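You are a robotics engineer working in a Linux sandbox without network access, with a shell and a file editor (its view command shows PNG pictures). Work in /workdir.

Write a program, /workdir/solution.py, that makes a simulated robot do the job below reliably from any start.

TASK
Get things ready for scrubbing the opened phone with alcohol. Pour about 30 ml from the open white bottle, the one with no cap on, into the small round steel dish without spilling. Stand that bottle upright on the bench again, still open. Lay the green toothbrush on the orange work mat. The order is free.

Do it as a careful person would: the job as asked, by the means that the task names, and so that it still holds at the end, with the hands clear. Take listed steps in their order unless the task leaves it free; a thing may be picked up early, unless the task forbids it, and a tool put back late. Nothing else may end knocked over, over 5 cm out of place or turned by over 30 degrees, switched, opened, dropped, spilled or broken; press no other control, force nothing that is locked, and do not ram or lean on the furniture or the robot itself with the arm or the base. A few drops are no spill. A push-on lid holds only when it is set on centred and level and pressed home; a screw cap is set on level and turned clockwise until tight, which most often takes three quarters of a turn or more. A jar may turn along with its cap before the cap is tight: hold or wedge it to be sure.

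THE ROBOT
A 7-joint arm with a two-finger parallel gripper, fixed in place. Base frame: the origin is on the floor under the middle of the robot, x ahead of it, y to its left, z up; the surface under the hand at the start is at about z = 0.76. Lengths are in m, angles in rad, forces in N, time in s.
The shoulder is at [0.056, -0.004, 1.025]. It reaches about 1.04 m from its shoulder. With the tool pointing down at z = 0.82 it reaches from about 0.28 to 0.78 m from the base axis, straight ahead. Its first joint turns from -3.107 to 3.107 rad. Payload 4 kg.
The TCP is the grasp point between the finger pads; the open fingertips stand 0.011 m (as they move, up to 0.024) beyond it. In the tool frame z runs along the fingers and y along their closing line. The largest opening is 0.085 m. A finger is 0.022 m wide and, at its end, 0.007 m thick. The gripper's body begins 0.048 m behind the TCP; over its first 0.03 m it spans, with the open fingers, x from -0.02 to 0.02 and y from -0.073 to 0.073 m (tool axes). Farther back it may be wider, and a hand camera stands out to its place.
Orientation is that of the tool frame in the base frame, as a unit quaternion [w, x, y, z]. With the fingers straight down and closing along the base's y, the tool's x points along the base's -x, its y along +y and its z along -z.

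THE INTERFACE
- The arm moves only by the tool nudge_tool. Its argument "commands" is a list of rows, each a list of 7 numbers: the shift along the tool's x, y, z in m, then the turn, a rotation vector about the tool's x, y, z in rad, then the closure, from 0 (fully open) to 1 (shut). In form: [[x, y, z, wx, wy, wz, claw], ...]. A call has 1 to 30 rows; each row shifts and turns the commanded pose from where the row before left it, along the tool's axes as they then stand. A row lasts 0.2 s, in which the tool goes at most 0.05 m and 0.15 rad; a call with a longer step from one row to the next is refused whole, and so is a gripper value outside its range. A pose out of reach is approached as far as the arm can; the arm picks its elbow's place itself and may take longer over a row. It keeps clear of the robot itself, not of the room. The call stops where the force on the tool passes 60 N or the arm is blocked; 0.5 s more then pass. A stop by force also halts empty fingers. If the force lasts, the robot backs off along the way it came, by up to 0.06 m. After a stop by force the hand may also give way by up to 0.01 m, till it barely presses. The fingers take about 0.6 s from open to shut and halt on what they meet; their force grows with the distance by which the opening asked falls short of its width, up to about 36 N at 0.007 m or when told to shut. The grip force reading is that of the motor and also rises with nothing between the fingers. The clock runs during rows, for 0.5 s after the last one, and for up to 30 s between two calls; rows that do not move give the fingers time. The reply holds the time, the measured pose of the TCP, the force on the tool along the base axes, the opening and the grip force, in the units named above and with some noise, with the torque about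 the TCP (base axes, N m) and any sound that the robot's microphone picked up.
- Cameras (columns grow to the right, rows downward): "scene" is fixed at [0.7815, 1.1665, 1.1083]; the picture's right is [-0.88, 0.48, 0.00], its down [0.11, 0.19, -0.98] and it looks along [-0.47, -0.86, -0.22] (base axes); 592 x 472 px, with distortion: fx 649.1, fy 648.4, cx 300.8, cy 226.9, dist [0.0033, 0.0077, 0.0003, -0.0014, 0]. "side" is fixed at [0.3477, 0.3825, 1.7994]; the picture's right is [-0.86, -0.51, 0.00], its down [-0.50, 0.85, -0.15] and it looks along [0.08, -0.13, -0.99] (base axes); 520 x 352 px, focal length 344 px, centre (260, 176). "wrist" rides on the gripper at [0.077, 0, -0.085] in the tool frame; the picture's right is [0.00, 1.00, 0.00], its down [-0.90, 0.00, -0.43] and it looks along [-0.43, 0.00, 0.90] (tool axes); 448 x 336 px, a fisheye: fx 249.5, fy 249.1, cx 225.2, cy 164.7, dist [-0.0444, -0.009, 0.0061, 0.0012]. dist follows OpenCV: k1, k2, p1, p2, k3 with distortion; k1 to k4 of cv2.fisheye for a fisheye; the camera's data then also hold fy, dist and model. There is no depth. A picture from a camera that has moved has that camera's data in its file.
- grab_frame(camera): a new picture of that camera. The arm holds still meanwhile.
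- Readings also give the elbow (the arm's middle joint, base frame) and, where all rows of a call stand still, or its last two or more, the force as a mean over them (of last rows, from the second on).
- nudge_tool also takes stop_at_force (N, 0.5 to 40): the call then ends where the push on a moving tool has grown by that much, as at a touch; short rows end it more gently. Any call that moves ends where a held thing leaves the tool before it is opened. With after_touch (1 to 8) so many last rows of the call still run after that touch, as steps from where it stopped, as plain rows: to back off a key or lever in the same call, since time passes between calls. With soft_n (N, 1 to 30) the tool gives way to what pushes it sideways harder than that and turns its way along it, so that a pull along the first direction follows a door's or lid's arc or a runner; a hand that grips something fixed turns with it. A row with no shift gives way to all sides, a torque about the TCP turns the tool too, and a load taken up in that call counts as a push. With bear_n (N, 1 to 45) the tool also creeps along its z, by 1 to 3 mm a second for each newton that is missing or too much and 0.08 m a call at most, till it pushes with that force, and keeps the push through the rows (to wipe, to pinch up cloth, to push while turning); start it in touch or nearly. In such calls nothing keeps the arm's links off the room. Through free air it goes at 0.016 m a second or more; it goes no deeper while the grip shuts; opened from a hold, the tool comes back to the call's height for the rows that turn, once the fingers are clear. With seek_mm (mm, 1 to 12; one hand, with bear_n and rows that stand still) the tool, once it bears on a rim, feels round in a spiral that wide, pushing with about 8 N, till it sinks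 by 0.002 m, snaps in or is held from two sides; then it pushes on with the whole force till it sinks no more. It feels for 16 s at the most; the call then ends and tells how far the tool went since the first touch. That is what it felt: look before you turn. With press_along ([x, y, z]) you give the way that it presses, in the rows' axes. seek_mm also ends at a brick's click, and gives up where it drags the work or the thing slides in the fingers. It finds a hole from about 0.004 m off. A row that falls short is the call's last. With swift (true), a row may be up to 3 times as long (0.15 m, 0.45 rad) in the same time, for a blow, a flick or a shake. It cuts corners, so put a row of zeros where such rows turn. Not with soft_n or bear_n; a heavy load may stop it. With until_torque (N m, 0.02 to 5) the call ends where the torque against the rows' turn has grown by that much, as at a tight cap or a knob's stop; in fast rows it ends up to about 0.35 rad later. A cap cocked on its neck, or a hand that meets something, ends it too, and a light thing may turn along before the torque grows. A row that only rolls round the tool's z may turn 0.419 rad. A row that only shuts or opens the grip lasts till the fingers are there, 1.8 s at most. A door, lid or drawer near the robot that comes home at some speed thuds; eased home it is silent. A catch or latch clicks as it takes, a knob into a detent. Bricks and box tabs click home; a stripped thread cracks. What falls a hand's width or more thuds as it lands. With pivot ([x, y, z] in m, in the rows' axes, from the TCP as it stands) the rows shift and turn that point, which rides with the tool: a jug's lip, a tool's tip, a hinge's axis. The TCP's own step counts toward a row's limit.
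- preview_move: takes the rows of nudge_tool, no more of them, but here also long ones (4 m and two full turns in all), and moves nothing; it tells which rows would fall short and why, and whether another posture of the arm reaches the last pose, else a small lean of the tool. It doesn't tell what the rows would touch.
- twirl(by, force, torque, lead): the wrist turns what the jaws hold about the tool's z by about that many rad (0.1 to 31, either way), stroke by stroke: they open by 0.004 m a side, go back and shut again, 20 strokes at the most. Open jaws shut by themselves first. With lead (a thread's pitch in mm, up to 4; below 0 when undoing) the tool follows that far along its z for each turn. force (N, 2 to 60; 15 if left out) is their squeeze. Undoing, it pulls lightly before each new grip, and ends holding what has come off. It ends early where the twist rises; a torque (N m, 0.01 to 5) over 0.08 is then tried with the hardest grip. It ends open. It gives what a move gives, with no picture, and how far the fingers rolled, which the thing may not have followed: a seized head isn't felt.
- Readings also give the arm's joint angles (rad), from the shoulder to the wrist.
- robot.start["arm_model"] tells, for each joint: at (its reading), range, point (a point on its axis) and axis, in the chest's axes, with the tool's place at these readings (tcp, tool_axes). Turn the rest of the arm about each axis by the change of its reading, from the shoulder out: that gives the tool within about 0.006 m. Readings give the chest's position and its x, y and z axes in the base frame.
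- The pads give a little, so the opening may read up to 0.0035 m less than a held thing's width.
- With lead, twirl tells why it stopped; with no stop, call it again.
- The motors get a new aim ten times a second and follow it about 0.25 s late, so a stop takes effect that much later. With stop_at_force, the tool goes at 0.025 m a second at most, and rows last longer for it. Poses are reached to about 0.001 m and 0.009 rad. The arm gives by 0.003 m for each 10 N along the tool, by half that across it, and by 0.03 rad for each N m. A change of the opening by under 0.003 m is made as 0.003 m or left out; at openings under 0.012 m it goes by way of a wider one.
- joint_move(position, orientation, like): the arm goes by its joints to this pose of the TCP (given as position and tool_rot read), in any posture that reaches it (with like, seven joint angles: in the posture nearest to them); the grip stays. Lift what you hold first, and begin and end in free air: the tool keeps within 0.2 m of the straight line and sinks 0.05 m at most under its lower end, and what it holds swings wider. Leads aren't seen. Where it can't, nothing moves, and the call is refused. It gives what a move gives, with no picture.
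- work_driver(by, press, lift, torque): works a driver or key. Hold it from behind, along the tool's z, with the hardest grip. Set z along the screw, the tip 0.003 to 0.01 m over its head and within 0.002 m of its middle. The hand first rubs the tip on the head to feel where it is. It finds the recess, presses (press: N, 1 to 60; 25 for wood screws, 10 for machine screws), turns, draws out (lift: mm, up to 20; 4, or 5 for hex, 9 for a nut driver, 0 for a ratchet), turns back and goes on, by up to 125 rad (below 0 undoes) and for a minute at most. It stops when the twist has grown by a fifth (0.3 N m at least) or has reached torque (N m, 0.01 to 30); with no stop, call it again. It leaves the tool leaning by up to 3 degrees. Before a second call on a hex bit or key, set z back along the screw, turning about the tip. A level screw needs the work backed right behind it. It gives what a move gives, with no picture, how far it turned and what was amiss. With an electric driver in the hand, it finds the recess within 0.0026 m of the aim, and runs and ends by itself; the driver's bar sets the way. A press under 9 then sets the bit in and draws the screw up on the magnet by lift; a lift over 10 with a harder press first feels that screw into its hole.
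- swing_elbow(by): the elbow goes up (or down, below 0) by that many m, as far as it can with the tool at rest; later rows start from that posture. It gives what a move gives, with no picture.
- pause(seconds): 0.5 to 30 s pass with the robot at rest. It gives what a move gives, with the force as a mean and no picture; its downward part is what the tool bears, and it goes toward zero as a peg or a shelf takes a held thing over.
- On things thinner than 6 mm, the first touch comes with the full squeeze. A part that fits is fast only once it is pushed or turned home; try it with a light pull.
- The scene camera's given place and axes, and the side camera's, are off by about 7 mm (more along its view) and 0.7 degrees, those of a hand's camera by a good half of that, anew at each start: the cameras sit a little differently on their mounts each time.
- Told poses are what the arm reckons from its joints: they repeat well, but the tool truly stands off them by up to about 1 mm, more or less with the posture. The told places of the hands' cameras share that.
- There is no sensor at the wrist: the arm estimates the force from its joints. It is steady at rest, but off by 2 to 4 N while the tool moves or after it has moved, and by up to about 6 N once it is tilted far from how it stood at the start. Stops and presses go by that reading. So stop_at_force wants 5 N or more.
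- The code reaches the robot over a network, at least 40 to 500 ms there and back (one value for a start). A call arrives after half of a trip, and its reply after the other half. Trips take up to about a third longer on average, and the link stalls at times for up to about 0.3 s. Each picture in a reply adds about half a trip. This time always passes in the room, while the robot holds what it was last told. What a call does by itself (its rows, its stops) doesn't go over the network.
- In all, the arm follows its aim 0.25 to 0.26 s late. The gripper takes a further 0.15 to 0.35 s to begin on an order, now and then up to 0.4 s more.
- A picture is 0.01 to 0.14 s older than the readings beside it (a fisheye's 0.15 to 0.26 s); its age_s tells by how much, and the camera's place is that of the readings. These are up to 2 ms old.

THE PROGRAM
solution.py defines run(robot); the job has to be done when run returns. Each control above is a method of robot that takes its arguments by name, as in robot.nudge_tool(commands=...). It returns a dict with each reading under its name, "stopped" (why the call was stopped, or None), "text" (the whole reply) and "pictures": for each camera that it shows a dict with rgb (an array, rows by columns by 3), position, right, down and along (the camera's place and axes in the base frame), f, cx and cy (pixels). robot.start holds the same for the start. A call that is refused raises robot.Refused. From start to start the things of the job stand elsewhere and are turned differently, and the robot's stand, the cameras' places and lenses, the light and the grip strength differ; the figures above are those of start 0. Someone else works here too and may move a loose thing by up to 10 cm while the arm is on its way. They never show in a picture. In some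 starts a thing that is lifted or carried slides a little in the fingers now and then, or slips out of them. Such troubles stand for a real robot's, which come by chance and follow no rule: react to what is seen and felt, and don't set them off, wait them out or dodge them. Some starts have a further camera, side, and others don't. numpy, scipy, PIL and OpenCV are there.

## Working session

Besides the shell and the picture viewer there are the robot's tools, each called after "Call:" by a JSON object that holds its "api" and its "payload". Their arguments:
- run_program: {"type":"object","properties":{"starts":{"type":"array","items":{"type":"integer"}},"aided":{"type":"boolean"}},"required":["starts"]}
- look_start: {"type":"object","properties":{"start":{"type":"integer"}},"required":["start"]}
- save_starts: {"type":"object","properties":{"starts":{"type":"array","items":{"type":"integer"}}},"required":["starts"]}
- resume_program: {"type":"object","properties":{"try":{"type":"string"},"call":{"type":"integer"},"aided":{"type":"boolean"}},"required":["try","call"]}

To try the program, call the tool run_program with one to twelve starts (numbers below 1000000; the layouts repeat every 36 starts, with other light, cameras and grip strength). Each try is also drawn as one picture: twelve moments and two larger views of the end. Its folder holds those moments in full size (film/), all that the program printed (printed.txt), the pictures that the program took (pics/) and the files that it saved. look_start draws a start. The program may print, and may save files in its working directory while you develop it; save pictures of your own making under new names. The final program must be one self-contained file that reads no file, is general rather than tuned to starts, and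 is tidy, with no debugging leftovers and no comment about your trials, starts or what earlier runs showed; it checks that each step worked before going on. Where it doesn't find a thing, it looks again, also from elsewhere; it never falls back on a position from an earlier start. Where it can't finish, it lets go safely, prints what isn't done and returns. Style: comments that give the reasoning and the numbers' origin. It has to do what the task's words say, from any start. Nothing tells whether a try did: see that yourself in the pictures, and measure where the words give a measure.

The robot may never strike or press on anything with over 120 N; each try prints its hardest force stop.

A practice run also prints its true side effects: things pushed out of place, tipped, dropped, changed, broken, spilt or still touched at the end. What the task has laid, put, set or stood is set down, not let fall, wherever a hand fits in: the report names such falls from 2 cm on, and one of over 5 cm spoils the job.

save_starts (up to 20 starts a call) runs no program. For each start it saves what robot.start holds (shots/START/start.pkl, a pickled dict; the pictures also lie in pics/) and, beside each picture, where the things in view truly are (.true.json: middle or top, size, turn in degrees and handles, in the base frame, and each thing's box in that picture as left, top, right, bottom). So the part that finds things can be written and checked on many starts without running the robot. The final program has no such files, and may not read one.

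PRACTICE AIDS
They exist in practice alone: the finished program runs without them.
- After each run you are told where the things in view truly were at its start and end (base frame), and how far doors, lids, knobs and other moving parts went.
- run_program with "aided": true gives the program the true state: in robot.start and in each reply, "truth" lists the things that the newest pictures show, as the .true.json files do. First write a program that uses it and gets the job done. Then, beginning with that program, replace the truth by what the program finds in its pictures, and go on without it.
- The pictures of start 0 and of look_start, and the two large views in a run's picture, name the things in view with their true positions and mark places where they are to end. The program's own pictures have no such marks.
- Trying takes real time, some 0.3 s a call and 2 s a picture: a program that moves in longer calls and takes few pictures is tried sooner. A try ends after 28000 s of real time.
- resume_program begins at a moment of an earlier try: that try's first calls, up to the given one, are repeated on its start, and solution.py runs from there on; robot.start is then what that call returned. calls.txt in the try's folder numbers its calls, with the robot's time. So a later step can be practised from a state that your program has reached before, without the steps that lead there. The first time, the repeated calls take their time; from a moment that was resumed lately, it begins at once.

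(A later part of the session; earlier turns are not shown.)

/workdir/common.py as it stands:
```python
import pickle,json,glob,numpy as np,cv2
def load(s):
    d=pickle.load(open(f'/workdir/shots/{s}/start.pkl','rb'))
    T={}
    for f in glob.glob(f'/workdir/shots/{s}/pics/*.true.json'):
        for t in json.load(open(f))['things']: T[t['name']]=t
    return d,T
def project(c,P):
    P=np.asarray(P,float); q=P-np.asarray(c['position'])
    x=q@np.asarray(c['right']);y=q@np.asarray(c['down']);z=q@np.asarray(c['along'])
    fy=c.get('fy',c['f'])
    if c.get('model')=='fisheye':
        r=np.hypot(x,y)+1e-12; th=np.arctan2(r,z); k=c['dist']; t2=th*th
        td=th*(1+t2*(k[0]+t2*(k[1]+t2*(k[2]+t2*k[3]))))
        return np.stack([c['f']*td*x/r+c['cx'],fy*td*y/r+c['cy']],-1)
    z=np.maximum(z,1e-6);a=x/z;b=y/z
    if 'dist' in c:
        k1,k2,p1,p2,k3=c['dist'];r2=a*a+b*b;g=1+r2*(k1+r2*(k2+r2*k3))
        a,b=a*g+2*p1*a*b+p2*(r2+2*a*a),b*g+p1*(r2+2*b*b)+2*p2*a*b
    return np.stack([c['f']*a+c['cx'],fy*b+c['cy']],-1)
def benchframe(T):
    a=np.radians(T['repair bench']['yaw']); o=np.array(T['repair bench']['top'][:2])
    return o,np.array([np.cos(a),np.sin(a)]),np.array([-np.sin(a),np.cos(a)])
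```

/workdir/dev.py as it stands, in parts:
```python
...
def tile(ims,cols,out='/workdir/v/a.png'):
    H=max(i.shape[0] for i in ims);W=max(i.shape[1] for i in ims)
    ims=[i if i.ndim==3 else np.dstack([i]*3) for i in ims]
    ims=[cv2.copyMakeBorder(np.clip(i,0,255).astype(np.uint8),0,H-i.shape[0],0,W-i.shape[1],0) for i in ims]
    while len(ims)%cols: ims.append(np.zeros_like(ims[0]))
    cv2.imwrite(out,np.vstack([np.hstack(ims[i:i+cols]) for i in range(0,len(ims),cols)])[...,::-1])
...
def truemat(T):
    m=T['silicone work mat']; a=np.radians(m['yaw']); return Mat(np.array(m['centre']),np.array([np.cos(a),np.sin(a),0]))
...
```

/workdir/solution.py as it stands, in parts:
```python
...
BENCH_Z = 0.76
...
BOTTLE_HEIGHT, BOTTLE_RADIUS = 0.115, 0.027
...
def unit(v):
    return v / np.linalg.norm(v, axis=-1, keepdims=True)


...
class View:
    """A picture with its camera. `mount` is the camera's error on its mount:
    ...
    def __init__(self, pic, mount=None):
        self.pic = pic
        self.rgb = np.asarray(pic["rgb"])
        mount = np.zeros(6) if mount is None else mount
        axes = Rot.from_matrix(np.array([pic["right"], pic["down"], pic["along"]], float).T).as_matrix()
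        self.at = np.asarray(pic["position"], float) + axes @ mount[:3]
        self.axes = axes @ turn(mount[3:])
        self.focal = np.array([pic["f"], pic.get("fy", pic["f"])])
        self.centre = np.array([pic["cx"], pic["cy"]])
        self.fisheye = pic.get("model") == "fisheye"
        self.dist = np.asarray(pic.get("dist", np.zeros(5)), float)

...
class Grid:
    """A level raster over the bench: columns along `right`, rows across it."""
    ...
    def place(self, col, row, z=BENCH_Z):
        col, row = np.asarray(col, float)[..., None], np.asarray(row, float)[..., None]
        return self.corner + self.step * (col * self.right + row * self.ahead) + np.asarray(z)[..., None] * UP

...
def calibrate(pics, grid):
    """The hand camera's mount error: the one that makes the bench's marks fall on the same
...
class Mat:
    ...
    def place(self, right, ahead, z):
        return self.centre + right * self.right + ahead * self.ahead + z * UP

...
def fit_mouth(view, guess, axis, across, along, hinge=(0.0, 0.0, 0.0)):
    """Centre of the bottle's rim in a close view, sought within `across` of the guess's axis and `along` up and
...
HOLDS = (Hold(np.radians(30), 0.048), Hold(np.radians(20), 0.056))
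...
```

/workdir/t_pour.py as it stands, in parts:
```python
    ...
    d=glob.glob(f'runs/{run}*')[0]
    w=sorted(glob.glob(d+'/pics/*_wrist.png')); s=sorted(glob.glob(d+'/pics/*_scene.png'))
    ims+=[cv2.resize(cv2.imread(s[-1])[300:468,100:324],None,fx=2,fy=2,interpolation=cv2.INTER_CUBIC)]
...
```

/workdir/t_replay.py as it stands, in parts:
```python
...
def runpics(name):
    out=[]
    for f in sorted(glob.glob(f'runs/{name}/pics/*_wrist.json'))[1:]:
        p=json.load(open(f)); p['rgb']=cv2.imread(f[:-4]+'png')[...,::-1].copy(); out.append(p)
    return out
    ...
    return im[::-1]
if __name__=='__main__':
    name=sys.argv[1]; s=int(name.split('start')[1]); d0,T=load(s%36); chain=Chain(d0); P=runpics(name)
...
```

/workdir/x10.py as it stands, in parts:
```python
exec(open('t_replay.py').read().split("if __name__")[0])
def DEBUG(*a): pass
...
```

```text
truly, parts that move: focus knob turns from -180 (shut) to 180 (open) degrees: -2.5 at the start, -2.5 to -2.5 on the way, -2.5 at the end; zoom knob turns from 0 (shut) to 270 (open) degrees: 0 at the start, 0 to 0 on the way, 0 at the end; syringe plunger slides from 0 (shut) to 19 (open) mm: 0 at the start, 0 to 0 on the way, 0 at the end; microscope head slides from -20 (shut) to 20 (open) mm: -0.3 at the start, -0.3 to -0.3 on the way, -0.3 at the end; heating plate dial turns from 0 (shut) to 180 (open) degrees: 0 at the start, 0 to 0 on the way, 0 at the end; bottle side slides from 0 (shut) to 5 (open) mm: -0 at the start, -0 to -0 on the way, -0 at the end; heating plate button slides from 0 (shut) to 2 (open) mm: -0 at the start, -0 to -0 on the way, -0 at the end; tweezers leg turns from 0 (shut) to 5 (open) degrees: -0 at the start, -0 to -0 on the way, -0 at the end
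Poured 31 ml into the dish; the bottle stands on the bench again.
The toothbrush lies on the mat.

start 4016: the program ran to its end; ended at 173 s after 124 calls; force stops 0; side effects: none; picture: runs/034_start4016/film.png
truly, at the start (base frame, m): alcohol refill bottle middle [0.545, 0.434, 0.817], turned 126.0 degrees; steel dish middle [0.475, 0.559, 0.771], turned -121.0 degrees; repair bench top [0.63, 0.502, 0.76], turned -45.0 degrees; cleaning toothbrush middle [0.409, 0.336, 0.766], turned -109.0 degrees; silicone work mat middle [0.285, 0.449, 0.761], turned -47.0 degrees; zoom knob middle [0.177, 0.455, 1.045], turned to 0.0 degrees (shut 0.0, open 270.0); microscope head middle [0.168, 0.525, 1.034], slid to -0.0003 (shut -0.02, open 0.02); short white charging lead middle [0.007, 0.535, 0.88]; white usb plug middle [0.015, 0.542, 1.176], turned -45.0 degrees; cream usb plug middle [0.049, 0.561, 1.176], turned -45.0 degrees; red charging lead middle [0.057, 0.544, 0.838]; long white charging lead middle [0.065, 0.548, 0.832]; ring light lead middle [0.103, 0.611, 0.916]; red usb plug middle [0.082, 0.594, 1.176], turned -45.0 degrees; focus knob middle [0.299, 0.608, 0.995], turned to -2.5 degrees (shut -180.0, open 180.0); phone main board middle [0.288, 0.435, 0.763], turned -28.0 degrees
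truly, at the end (base frame, m): alcohol refill bottle middle [0.545, 0.434, 0.817], turned 126.0 degrees; steel dish middle [0.475, 0.559, 0.771], turned -121.0 degrees; repair bench top [0.63, 0.502, 0.76], turned -45.0 degrees; cleaning toothbrush middle [0.335, 0.392, 0.767], turned -118.0 degrees; silicone work mat middle [0.285, 0.449, 0.761], turned -47.0 degrees; charging board middle [0.338, 0.341, 0.763], turned -117.0 degrees; phone main board middle [0.288, 0.435, 0.763], turned -28.0 degrees; zoom knob middle [0.177, 0.455, 1.045], turned to 0.0 degrees (shut 0.0, open 270.0); tin lid middle [0.414, 0.496, 0.77], turned -45.0 degrees; focus knob middle [0.299, 0.608, 0.995], turned to -2.5 degrees (shut -180.0, open 180.0); solder paste tin middle [0.414, 0.496, 0.766], turned -45.0 degrees; microscope head middle [0.168, 0.525, 1.034], slid to -0.0003 (shut -0.02, open 0.02); phone battery middle [0.239, 0.513, 0.766], turned -51.0 degrees; opened phone middle [0.227, 0.503, 0.765], turned -51.0 degrees; cotton scrap middle [0.358, 0.216, 0.761]; syringe plunger middle [0.473, 0.263, 0.771], slid to 0.0 (shut 0.0, open 0.019)
truly, parts that move: zoom knob turns from 0 (shut) to 270 (open) degrees: 0 at the start, 0 to 0 on the way, 0 at the end; microscope head slides from -20 (shut) to 20 (open) mm: -0.3 at the start, -0.3 to -0.3 on the way, -0.3 at the end; focus knob turns from -180 (shut) to 180 (open) degrees: -2.5 at the start, -2.5 to -2.5 on the way, -2.5 at the end; syringe plunger slides from 0 (shut) to 19 (open) mm: 0 at the start, 0 to 0 on the way, 0 at the end; heating plate dial turns from 0 (shut) to 180 (open) degrees: 0 at the start, 0 to 0 on the way, 0 at the end; bottle side slides from 0 (shut) to 5 (open) mm: -0 at the start,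 -0 to -0 on the way, -0 at the end
Poured 29 ml into the dish; the bottle stands on the bench again.
The toothbrush lies on the mat.

start 4022: the program ran to its end; ended at 183 s after 138 calls; force stops 0; side effects: none; picture: runs/034_start4022/film.png
truly, at the start (base frame, m): alcohol refill bottle middle [0.616, 0.339, 0.817], turned -172.0 degrees; steel dish middle [0.444, 0.436, 0.771], turned -65.0 degrees; repair bench top [0.701, 0.36, 0.76], turned -45.0 degrees; cleaning toothbrush middle [0.48, 0.195, 0.766], turned -109.0 degrees; silicone work mat middle [0.356, 0.308, 0.761], turned -47.0 degrees; small display middle [0.596, -0.1, 0.761], turned -44.0 degrees; button phone board middle [0.566, 0.061, 0.768], turned -51.0 degrees; button phone housing middle [0.547, 0.07, 0.763], turned -62.0 degrees; bath start button middle [0.685, -0.247, 0.81], slid to -0.0 (shut 0.0, open 0.002); foam gasket middle [0.532, 0.107, 0.76], turned -64.0 degrees; syringe plunger middle [0.544, 0.121, 0.771], slid to 0.0 (shut 0.0, open 0.019); flux syringe middle [0.61, 0.155, 0.77], turned 27.0 degrees; heating plate dial middle [0.806, -0.105, 0.821], turned to 0.0 degrees (shut 0.0, open 180.0); large data plug middle [0.518, -0.312, 0.763], turned -45.0 degrees; bath lid middle [0.765, -0.276, 0.848], turned to -0.0 degrees (shut 0.0, open 100.0); black data lead middle [0.389, -0.243, 0.715]
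truly, at the end (base frame, m): alcohol refill bottle middle [0.616, 0.339, 0.817], turned -174.0 degrees; steel dish middle [0.444, 0.436, 0.771], turned -65.0 degrees; repair bench top [0.701, 0.36, 0.76], turned -45.0 degrees; cleaning toothbrush middle [0.407, 0.251, 0.767], turned -117.0 degrees; silicone work mat middle [0.356, 0.308, 0.761], turned -47.0 degrees; charging board middle [0.409, 0.2, 0.763], turned -117.0 degrees; phone main board middle [0.359, 0.293, 0.763], turned -28.0 degrees; zoom knob middle [0.248, 0.313, 1.045], turned to 0.0 degrees (shut 0.0, open 270.0); tin lid middle [0.485, 0.355, 0.77], turned -45.0 degrees; focus knob middle [0.37, 0.467, 0.995], turned to -2.5 degrees (shut -180.0, open 180.0); solder paste tin middle [0.485, 0.355, 0.766], turned -45.0 degrees; microscope head middle [0.239, 0.384, 1.034], slid to -0.0003 (shut -0.02, open 0.02); phone battery middle [0.309, 0.371, 0.766], turned -51.0 degrees; opened phone middle [0.298, 0.361, 0.765], turned -51.0 degrees; syringe plunger middle [0.544, 0.121, 0.771], slid to 0.0 (shut 0.0, open 0.019); spout cap middle [0.505, 0.478, 0.867], turned -45.0 degrees
truly, parts that move: bath start button slides from 0 (shut) to 2 (open) mm: -0 at the start, -0 to -0 on the way, -0 at the end; syringe plunger slides from 0 (shut) to 19 (open) mm: 0 at the start, 0 to 0 on the way, 0 at the end; heating plate dial turns from 0 (shut) to 180 (open) degrees: 0 at the start, 0 to 0 on the way, 0 at the end; bath lid turns from 0 (shut) to 100 (open) degrees: -0 at the start, -0 to -0 on the way, -0 at the end; zoom knob turns from 0 (shut) to 270 (open) degrees: 0 at the start, 0 to 0 on the way, 0 at the end; microscope head slides from -20 (shut) to 20 (open) mm: -0.3 at the start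, -0.3 to -0.3 on the way, -0.3 at the end; focus knob turns from -180 (shut) to 180 (open) degrees: -2.5 at the start, -2.5 to -2.5 on the way, -2.5 at the end; heating plate button slides from 0 (shut) to 2 (open) mm: -0 at the start, -0 to -0 on the way, -0 at the end
Poured 29 ml into the dish; the bottle stands on the bench again.
The toothbrush lies on the mat.

start 4026: the program ran to its end; ended at 180 s after 121 calls; force stops 0; side effects: none; picture: runs/034_start4026/film.png
truly, at the start (base frame, m): alcohol refill bottle middle [0.528, 0.417, 0.817], turned 36.0 degrees; steel dish middle [0.438, 0.509, 0.771], turned -45.0 degrees; repair bench top [0.594, 0.466, 0.76], turned -45.0 degrees; cleaning toothbrush middle [0.374, 0.301, 0.766], turned -109.0 degrees; silicone work mat middle [0.25, 0.414, 0.761], turned -47.0 degrees; small display middle [0.49, 0.006, 0.761], turned -44.0 degrees; bath start button middle [0.579, -0.14, 0.81], slid to -0.0 (shut 0.0, open 0.002); bath lid middle [0.659, -0.17, 0.848], turned to -0.0 degrees (shut 0.0, open 100.0); heating plate dial middle [0.7, 0.001, 0.821], turned to 0.0 degrees (shut 0.0, open 180.0); button phone board middle [0.46, 0.167, 0.768], turned -51.0 degrees; button phone housing middle [0.441, 0.176, 0.763], turned -62.0 degrees; syringe plunger middle [0.438, 0.228, 0.771], slid to 0.0 (shut 0.0, open 0.019); ultrasonic bath middle [0.645, -0.157, 0.802], turned -135.0 degrees; foam gasket middle [0.426, 0.213, 0.76], turned -64.0 degrees; large data plug middle [0.412, -0.206, 0.763], turned -45.0 degrees; flux syringe middle [0.504, 0.261, 0.77], turned 27.0 degrees
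truly, at the end (base frame, m): alcohol refill bottle middle [0.528, 0.415, 0.817], turned 41.0 degrees; steel dish middle [0.438, 0.509, 0.771], turned -45.0 degrees; repair bench top [0.594, 0.466, 0.76], turned -45.0 degrees; cleaning toothbrush middle [0.3, 0.357, 0.767], turned -117.0 degrees; silicone work mat middle [0.25, 0.414, 0.761], turned -47.0 degrees; charging board middle [0.303, 0.306, 0.763], turned -117.0 degrees; phone main board middle [0.253, 0.399, 0.763], turned -28.0 degrees; zoom knob middle [0.142, 0.419, 1.045], turned to 0.0 degrees (shut 0.0, open 270.0); tin lid middle [0.379, 0.461, 0.77], turned -45.0 degrees; focus knob middle [0.264, 0.573, 0.995], turned to -2.5 degrees (shut -180.0, open 180.0); solder paste tin middle [0.379, 0.461, 0.766], turned -45.0 degrees; microscope head middle [0.133, 0.49, 1.034], slid to -0.0003 (shut -0.02, open 0.02); phone battery middle [0.203, 0.477, 0.766], turned -51.0 degrees; opened phone middle [0.191, 0.467, 0.765], turned -51.0 degrees; syringe plunger middle [0.438, 0.228, 0.771], slid to 0.0 (shut 0.0, open 0.019); spout cap middle [0.399, 0.584, 0.867], turned -45.0 degrees
truly, parts that move: bath start button slides from 0 (shut) to 2 (open) mm: -0 at the start, -0 to -0 on the way, -0 at the end; bath lid turns from 0 (shut) to 100 (open) degrees: -0 at the start, -0 to -0 on the way, -0 at the end; heating plate dial turns from 0 (shut) to 180 (open) degrees: 0 at the start, 0 to 0 on the way, 0 at the end; syringe plunger slides from 0 (shut) to 19 (open) mm: 0 at the start, 0 to 0 on the way, 0 at the end; zoom knob turns from 0 (shut) to 270 (open) degrees: 0 at the start, 0 to 0 on the way, 0 at the end; microscope head slides from -20 (shut) to 20 (open) mm: -0.3 at the start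, -0.3 to -0.3 on the way, -0.3 at the end; focus knob turns from -180 (shut) to 180 (open) degrees: -2.5 at the start, -2.5 to -2.5 on the way, -2.5 at the end; bottle side slides from 0 (shut) to 5 (open) mm: -0 at the start, -0 to -0 on the way, -0 at the end
Poured 31 ml into the dish; the bottle stands on the bench again.
The toothbrush lies on the mat.

start 4028: the program ran to its end; ended at 200 s after 139 calls; force stops 0; side effects: none; picture: runs/034_start4028/film.png
truly, at the start (base frame, m): alcohol refill bottle middle [0.525, 0.387, 0.817], turned 49.0 degrees; steel dish middle [0.342, 0.538, 0.771], turned 29.0 degrees; repair bench top [0.594, 0.466, 0.76], turned -45.0 degrees; cleaning toothbrush middle [0.374, 0.301, 0.766], turned -109.0 degrees; silicone work mat middle [0.25, 0.414, 0.761], turned -47.0 degrees; syringe plunger middle [0.438, 0.228, 0.771], slid to 0.0 (shut 0.0, open 0.019); button phone board middle [0.46, 0.167, 0.768], turned -51.0 degrees; flux syringe middle [0.504, 0.261, 0.77], turned 27.0 degrees; button phone housing middle [0.441, 0.176, 0.763], turned -62.0 degrees; foam gasket middle [0.426, 0.213, 0.76], turned -64.0 degrees; plastic opening wedge middle [0.496, 0.293, 0.762], turned -57.0 degrees; cotton scrap middle [0.323, 0.181, 0.761]; charging board middle [0.303, 0.306, 0.763], turned -117.0 degrees; small display middle [0.49, 0.006, 0.761], turned -44.0 degrees; bottle cap middle [0.781, 0.294, 0.892], turned -105.0 degrees; zoom knob middle [0.142, 0.419, 1.045], turned to 0.0 degrees (shut 0.0, open 270.0)
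truly, at the end (base frame, m): alcohol refill bottle middle [0.527, 0.386, 0.817], turned 50.0 degrees; steel dish middle [0.342, 0.538, 0.771], turned 29.0 degrees; repair bench top [0.594, 0.466, 0.76], turned -45.0 degrees; cleaning toothbrush middle [0.3, 0.359, 0.767], turned -117.0 degrees; silicone work mat middle [0.25, 0.414, 0.761], turned -47.0 degrees; charging board middle [0.303, 0.306, 0.763], turned -117.0 degrees; phone main board middle [0.253, 0.399, 0.763], turned -28.0 degrees; zoom knob middle [0.142, 0.419, 1.045], turned to 0.0 degrees (shut 0.0, open 270.0); tin lid middle [0.379, 0.461, 0.77], turned -45.0 degrees; focus knob middle [0.264, 0.573, 0.995], turned to -2.5 degrees (shut -180.0, open 180.0); solder paste tin middle [0.379, 0.461, 0.766], turned -45.0 degrees; microscope head middle [0.133, 0.49, 1.034], slid to -0.0003 (shut -0.02, open 0.02); phone battery middle [0.203, 0.477, 0.766], turned -51.0 degrees; opened phone middle [0.191, 0.467, 0.765], turned -51.0 degrees; cotton scrap middle [0.323, 0.181, 0.761]; syringe plunger middle [0.438, 0.228, 0.771], slid to 0.0 (shut 0.0, open 0.019)
truly, parts that move: syringe plunger slides from 0 (shut) to 19 (open) mm: 0 at the start, 0 to 0 on the way, 0 at the end; zoom knob turns from 0 (shut) to 270 (open) degrees: 0 at the start, 0 to 0 on the way, 0 at the end; microscope head slides from -20 (shut) to 20 (open) mm: -0.3 at the start, -0.3 to -0.3 on the way, -0.3 at the end; focus knob turns from -180 (shut) to 180 (open) degrees: -2.5 at the start, -2.5 to -2.5 on the way, -2.5 at the end; heating plate dial turns from 0 (shut) to 180 (open) degrees: 0 at the start, 0 to 0 on the way, 0 at the end; bottle side slides from 0 (shut) to 5 (open) mm: -0 at the start, -0 to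 -0 on the way, -0 at the end; tweezers leg turns from 0 (shut) to 5 (open) degrees: -0 at the start, -0 to -0 on the way, -0 at the end
Poured 27 ml into the dish; the bottle stands on the bench again.
The toothbrush lies on the mat.

start 4031: the program ran to its end; ended at 151 s after 114 calls; force stops 0; side effects: none; picture: runs/034_start4031/film.png
truly, at the start (base frame, m): alcohol refill bottle middle [0.546, 0.506, 0.817], turned 50.0 degrees; steel dish middle [0.474, 0.615, 0.771], turned -45.0 degrees; repair bench top [0.63, 0.572, 0.76], turned -45.0 degrees; cleaning toothbrush middle [0.409, 0.407, 0.766], turned -109.0 degrees; silicone work mat middle [0.285, 0.52, 0.761], turned -47.0 degrees; button phone board middle [0.495, 0.273, 0.768], turned -51.0 degrees; button phone housing middle [0.476, 0.282, 0.763], turned -62.0 degrees; small display middle [0.526, 0.112, 0.761], turned -44.0 degrees; syringe plunger middle [0.473, 0.334, 0.771], slid to 0.0 (shut 0.0, open 0.019); foam gasket middle [0.461, 0.319, 0.76], turned -64.0 degrees; flux syringe middle [0.54, 0.367, 0.77], turned 27.0 degrees; charging board middle [0.338, 0.412, 0.763], turned -117.0 degrees; plastic opening wedge middle [0.531, 0.399, 0.762], turned -57.0 degrees; heating plate dial middle [0.735, 0.107, 0.821], turned to 0.0 degrees (shut 0.0, open 180.0); large data plug middle [0.447, -0.1, 0.763], turned -45.0 degrees; black data lead middle [0.318, -0.031, 0.715]
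truly, at the end (base frame, m): alcohol refill bottle middle [0.546, 0.505, 0.817], turned 50.0 degrees; steel dish middle [0.474, 0.615, 0.771], turned -45.0 degrees; repair bench top [0.63, 0.572, 0.76], turned -45.0 degrees; cleaning toothbrush middle [0.336, 0.463, 0.767], turned -118.0 degrees; silicone work mat middle [0.285, 0.52, 0.761], turned -47.0 degrees; charging board middle [0.338, 0.412, 0.763], turned -117.0 degrees; phone main board middle [0.288, 0.505, 0.763], turned -28.0 degrees; zoom knob middle [0.177, 0.525, 1.045], turned to 0.0 degrees (shut 0.0, open 270.0); tin lid middle [0.414, 0.567, 0.77], turned -45.0 degrees; focus knob middle [0.299, 0.679, 0.995], turned to -2.5 degrees (shut -180.0, open 180.0); solder paste tin middle [0.414, 0.567, 0.766], turned -45.0 degrees; microscope head middle [0.168, 0.596, 1.034], slid to -0.0003 (shut -0.02, open 0.02); phone battery middle [0.239, 0.584, 0.766], turned -51.0 degrees; opened phone middle [0.227, 0.573, 0.765], turned -51.0 degrees; syringe plunger middle [0.473, 0.334, 0.771], slid to 0.0 (shut 0.0, open 0.019); spout cap middle [0.435, 0.69, 0.867], turned -45.0 degrees
truly, parts that move: syringe plunger slides from 0 (shut) to 19 (open) mm: 0 at the start, 0 to 0 on the way, 0 at the end; heating plate dial turns from 0 (shut) to 180 (open) degrees: 0 at the start, 0 to 0 on the way, 0 at the end; zoom knob turns from 0 (shut) to 270 (open) degrees: 0 at the start, 0 to 0 on the way, 0 at the end; microscope head slides from -20 (shut) to 20 (open) mm: -0.3 at the start, -0.3 to -0.3 on the way, -0.3 at the end; focus knob turns from -180 (shut) to 180 (open) degrees: -2.5 at the start, -2.5 to -2.5 on the way, -2.5 at the end; heating plate button slides from 0 (shut) to 2 (open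) mm: -0 at the start, -0 to -0 on the way, -0 at the end; bottle side slides from 0 (shut) to 5 (open) mm: -0 at the start, -0 to -0 on the way, -0 at the end
Poured 30 ml into the dish; the bottle stands on the bench again.
The toothbrush lies on the mat.
```

```bash
cd /workdir && cat > x11.py <<'E'
exec(open('t_replay.py').read().split("if __name__")[0])
def DEBUG(*a): pass
import os
ims=[]
for p in sorted(glob.glob('runs/034_*')):
    im=cv2.imread(sorted(glob.glob(p+'/film/*.png'))[-1])[...,::-1].copy(); im=cv2.resize(im,(400,int(400*im.shape[0]/im.shape[1])),interpolation=cv2.INTER_AREA)
    cv2.putText(im,p[-4:],(4,16),0,.6,(255,255,0),2); ims.append(im)
tile(ims,4)
ims=[]
for p in sorted(glob.glob('runs/034_*')):
    im=cv2.imread(sorted(glob.glob(p+'/pics/*_wrist.png'))[-1])[:220,50:400,::-1].copy(); cv2.putText(im,p[-4:],(4,16),0,.6,(255,255,0),2); ims.append(im)
tile(ims,4,'v/b.png')
# the bottle's foot over the bench in each picture in which it is in the hand
for name in ('034_start4001','034_start4003'):
    s=int(name[-4:]); d0,T=load(s%36); P=runpics(name); mat=truemat(T)
    mount=calibrate([P[i] for i in (0,1,4,7)],Grid(mat.place(.18,.13,0),(.62,.56),.00125,mat.right))[0]
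    out=[]
    for i,p in enumerate(P[13:26],13):
        v=View(p,mount); A=np.array([p['right'],p['down'],p['along']]).T@np.linalg.inv(np.array([[0,1,0],[-.9,0,-.43],[-.43,0,.9]]).T); tcp=np.array(p['position'])-A@[.077,0,-.085]
        h=HOLDS[0]; f=fit_mouth(v,tcp+A@(h.mouth-.012*h.up),unit(A@h.up),.01,.02,unit(A[:,1]))
        out.append('%d: tcp %.0f mouth %s'%(i,1000*(tcp[2]-BENCH_Z),'-' if f is None else '%.0f'%(1000*(f[0][2]-BENCH_Z-BOTTLE_HEIGHT))))
    print(name,' | '.join(out))
E
python x11.py; md5sum solution.py runs/034_start4031/solution.py
```

```text
034_start4001 13: tcp 66 mouth -1 | 14: tcp 79 mouth -1 | 15: tcp 47 mouth -2 | 16: tcp 74 mouth 26 | 17: tcp 75 mouth -1 | 18: tcp 47 mouth -1 | 19: tcp 74 mouth 26 | 20: tcp 47 mouth -1 | 21: tcp 67 mouth -1 | 22: tcp 79 mouth -1 | 23: tcp 47 mouth -1 | 24: tcp 74 mouth 26 | 25: tcp 75 mouth 26
034_start4003 13: tcp 66 mouth -0 | 14: tcp 79 mouth -1 | 15: tcp 47 mouth -1 | 16: tcp 73 mouth -1 | 17: tcp 74 mouth -1 | 18: tcp 67 mouth -1 | 19: tcp 79 mouth -1 | 20: tcp 47 mouth -1 | 21: tcp 74 mouth 26 | 22: tcp 73 mouth 26 | 23: tcp 74 mouth 26 | 24: tcp 73 mouth 25 | 25: tcp 74 mouth 27
7668e5894a3ab91197bd6ce6522e4fe1  solution.py
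7668e5894a3ab91197bd6ce6522e4fe1  runs/034_start4031/solution.py
```

View /workdir/v/a.png

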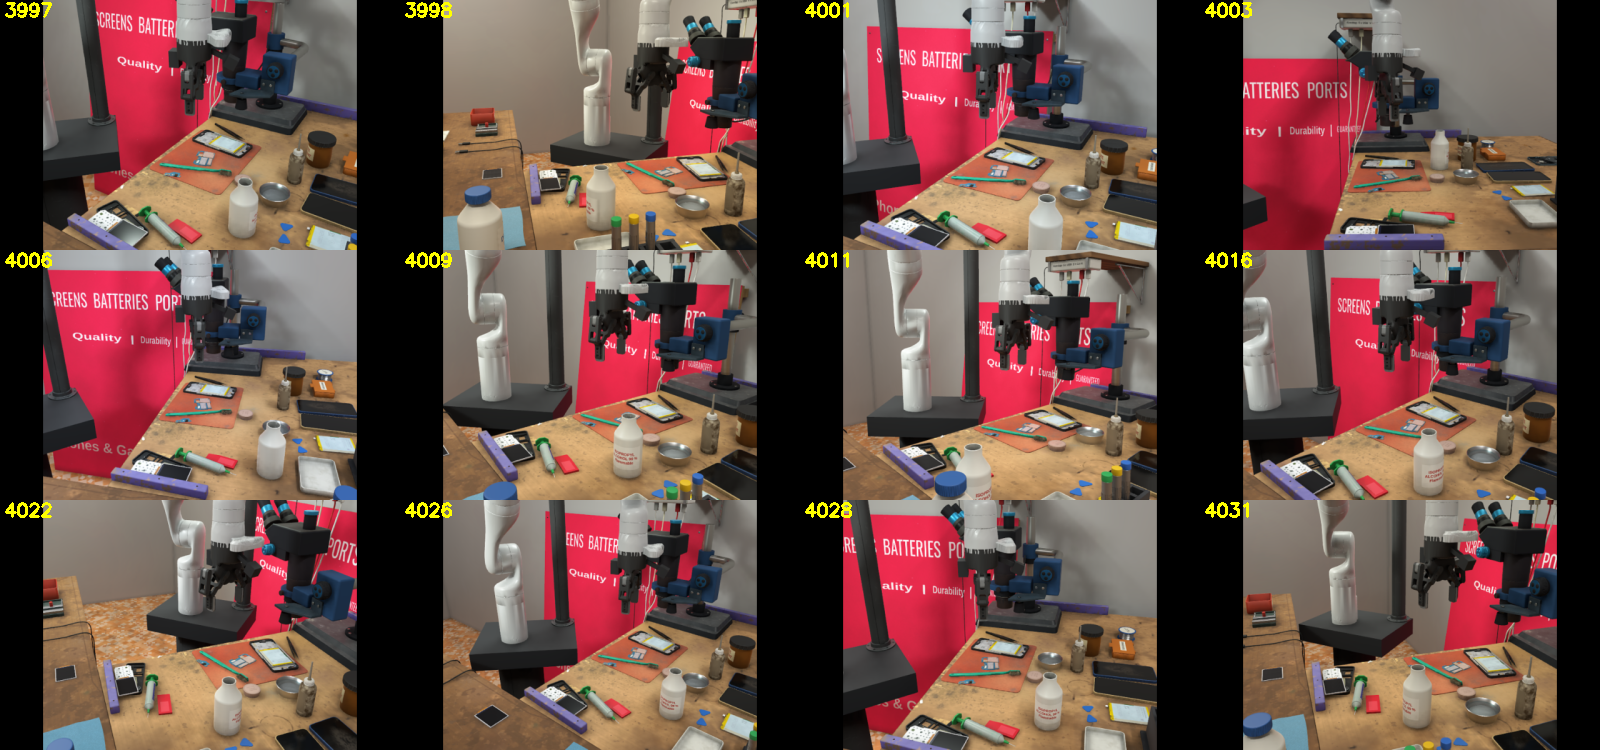

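View /workdir/v/b.png

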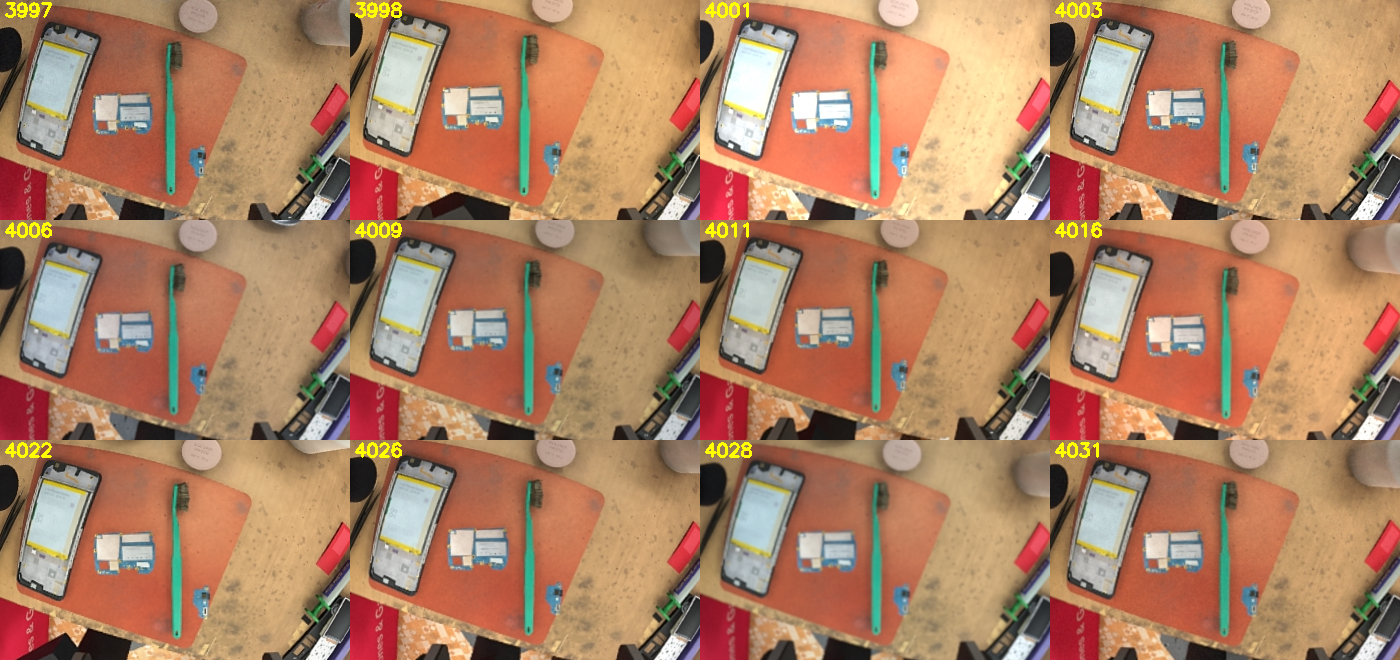

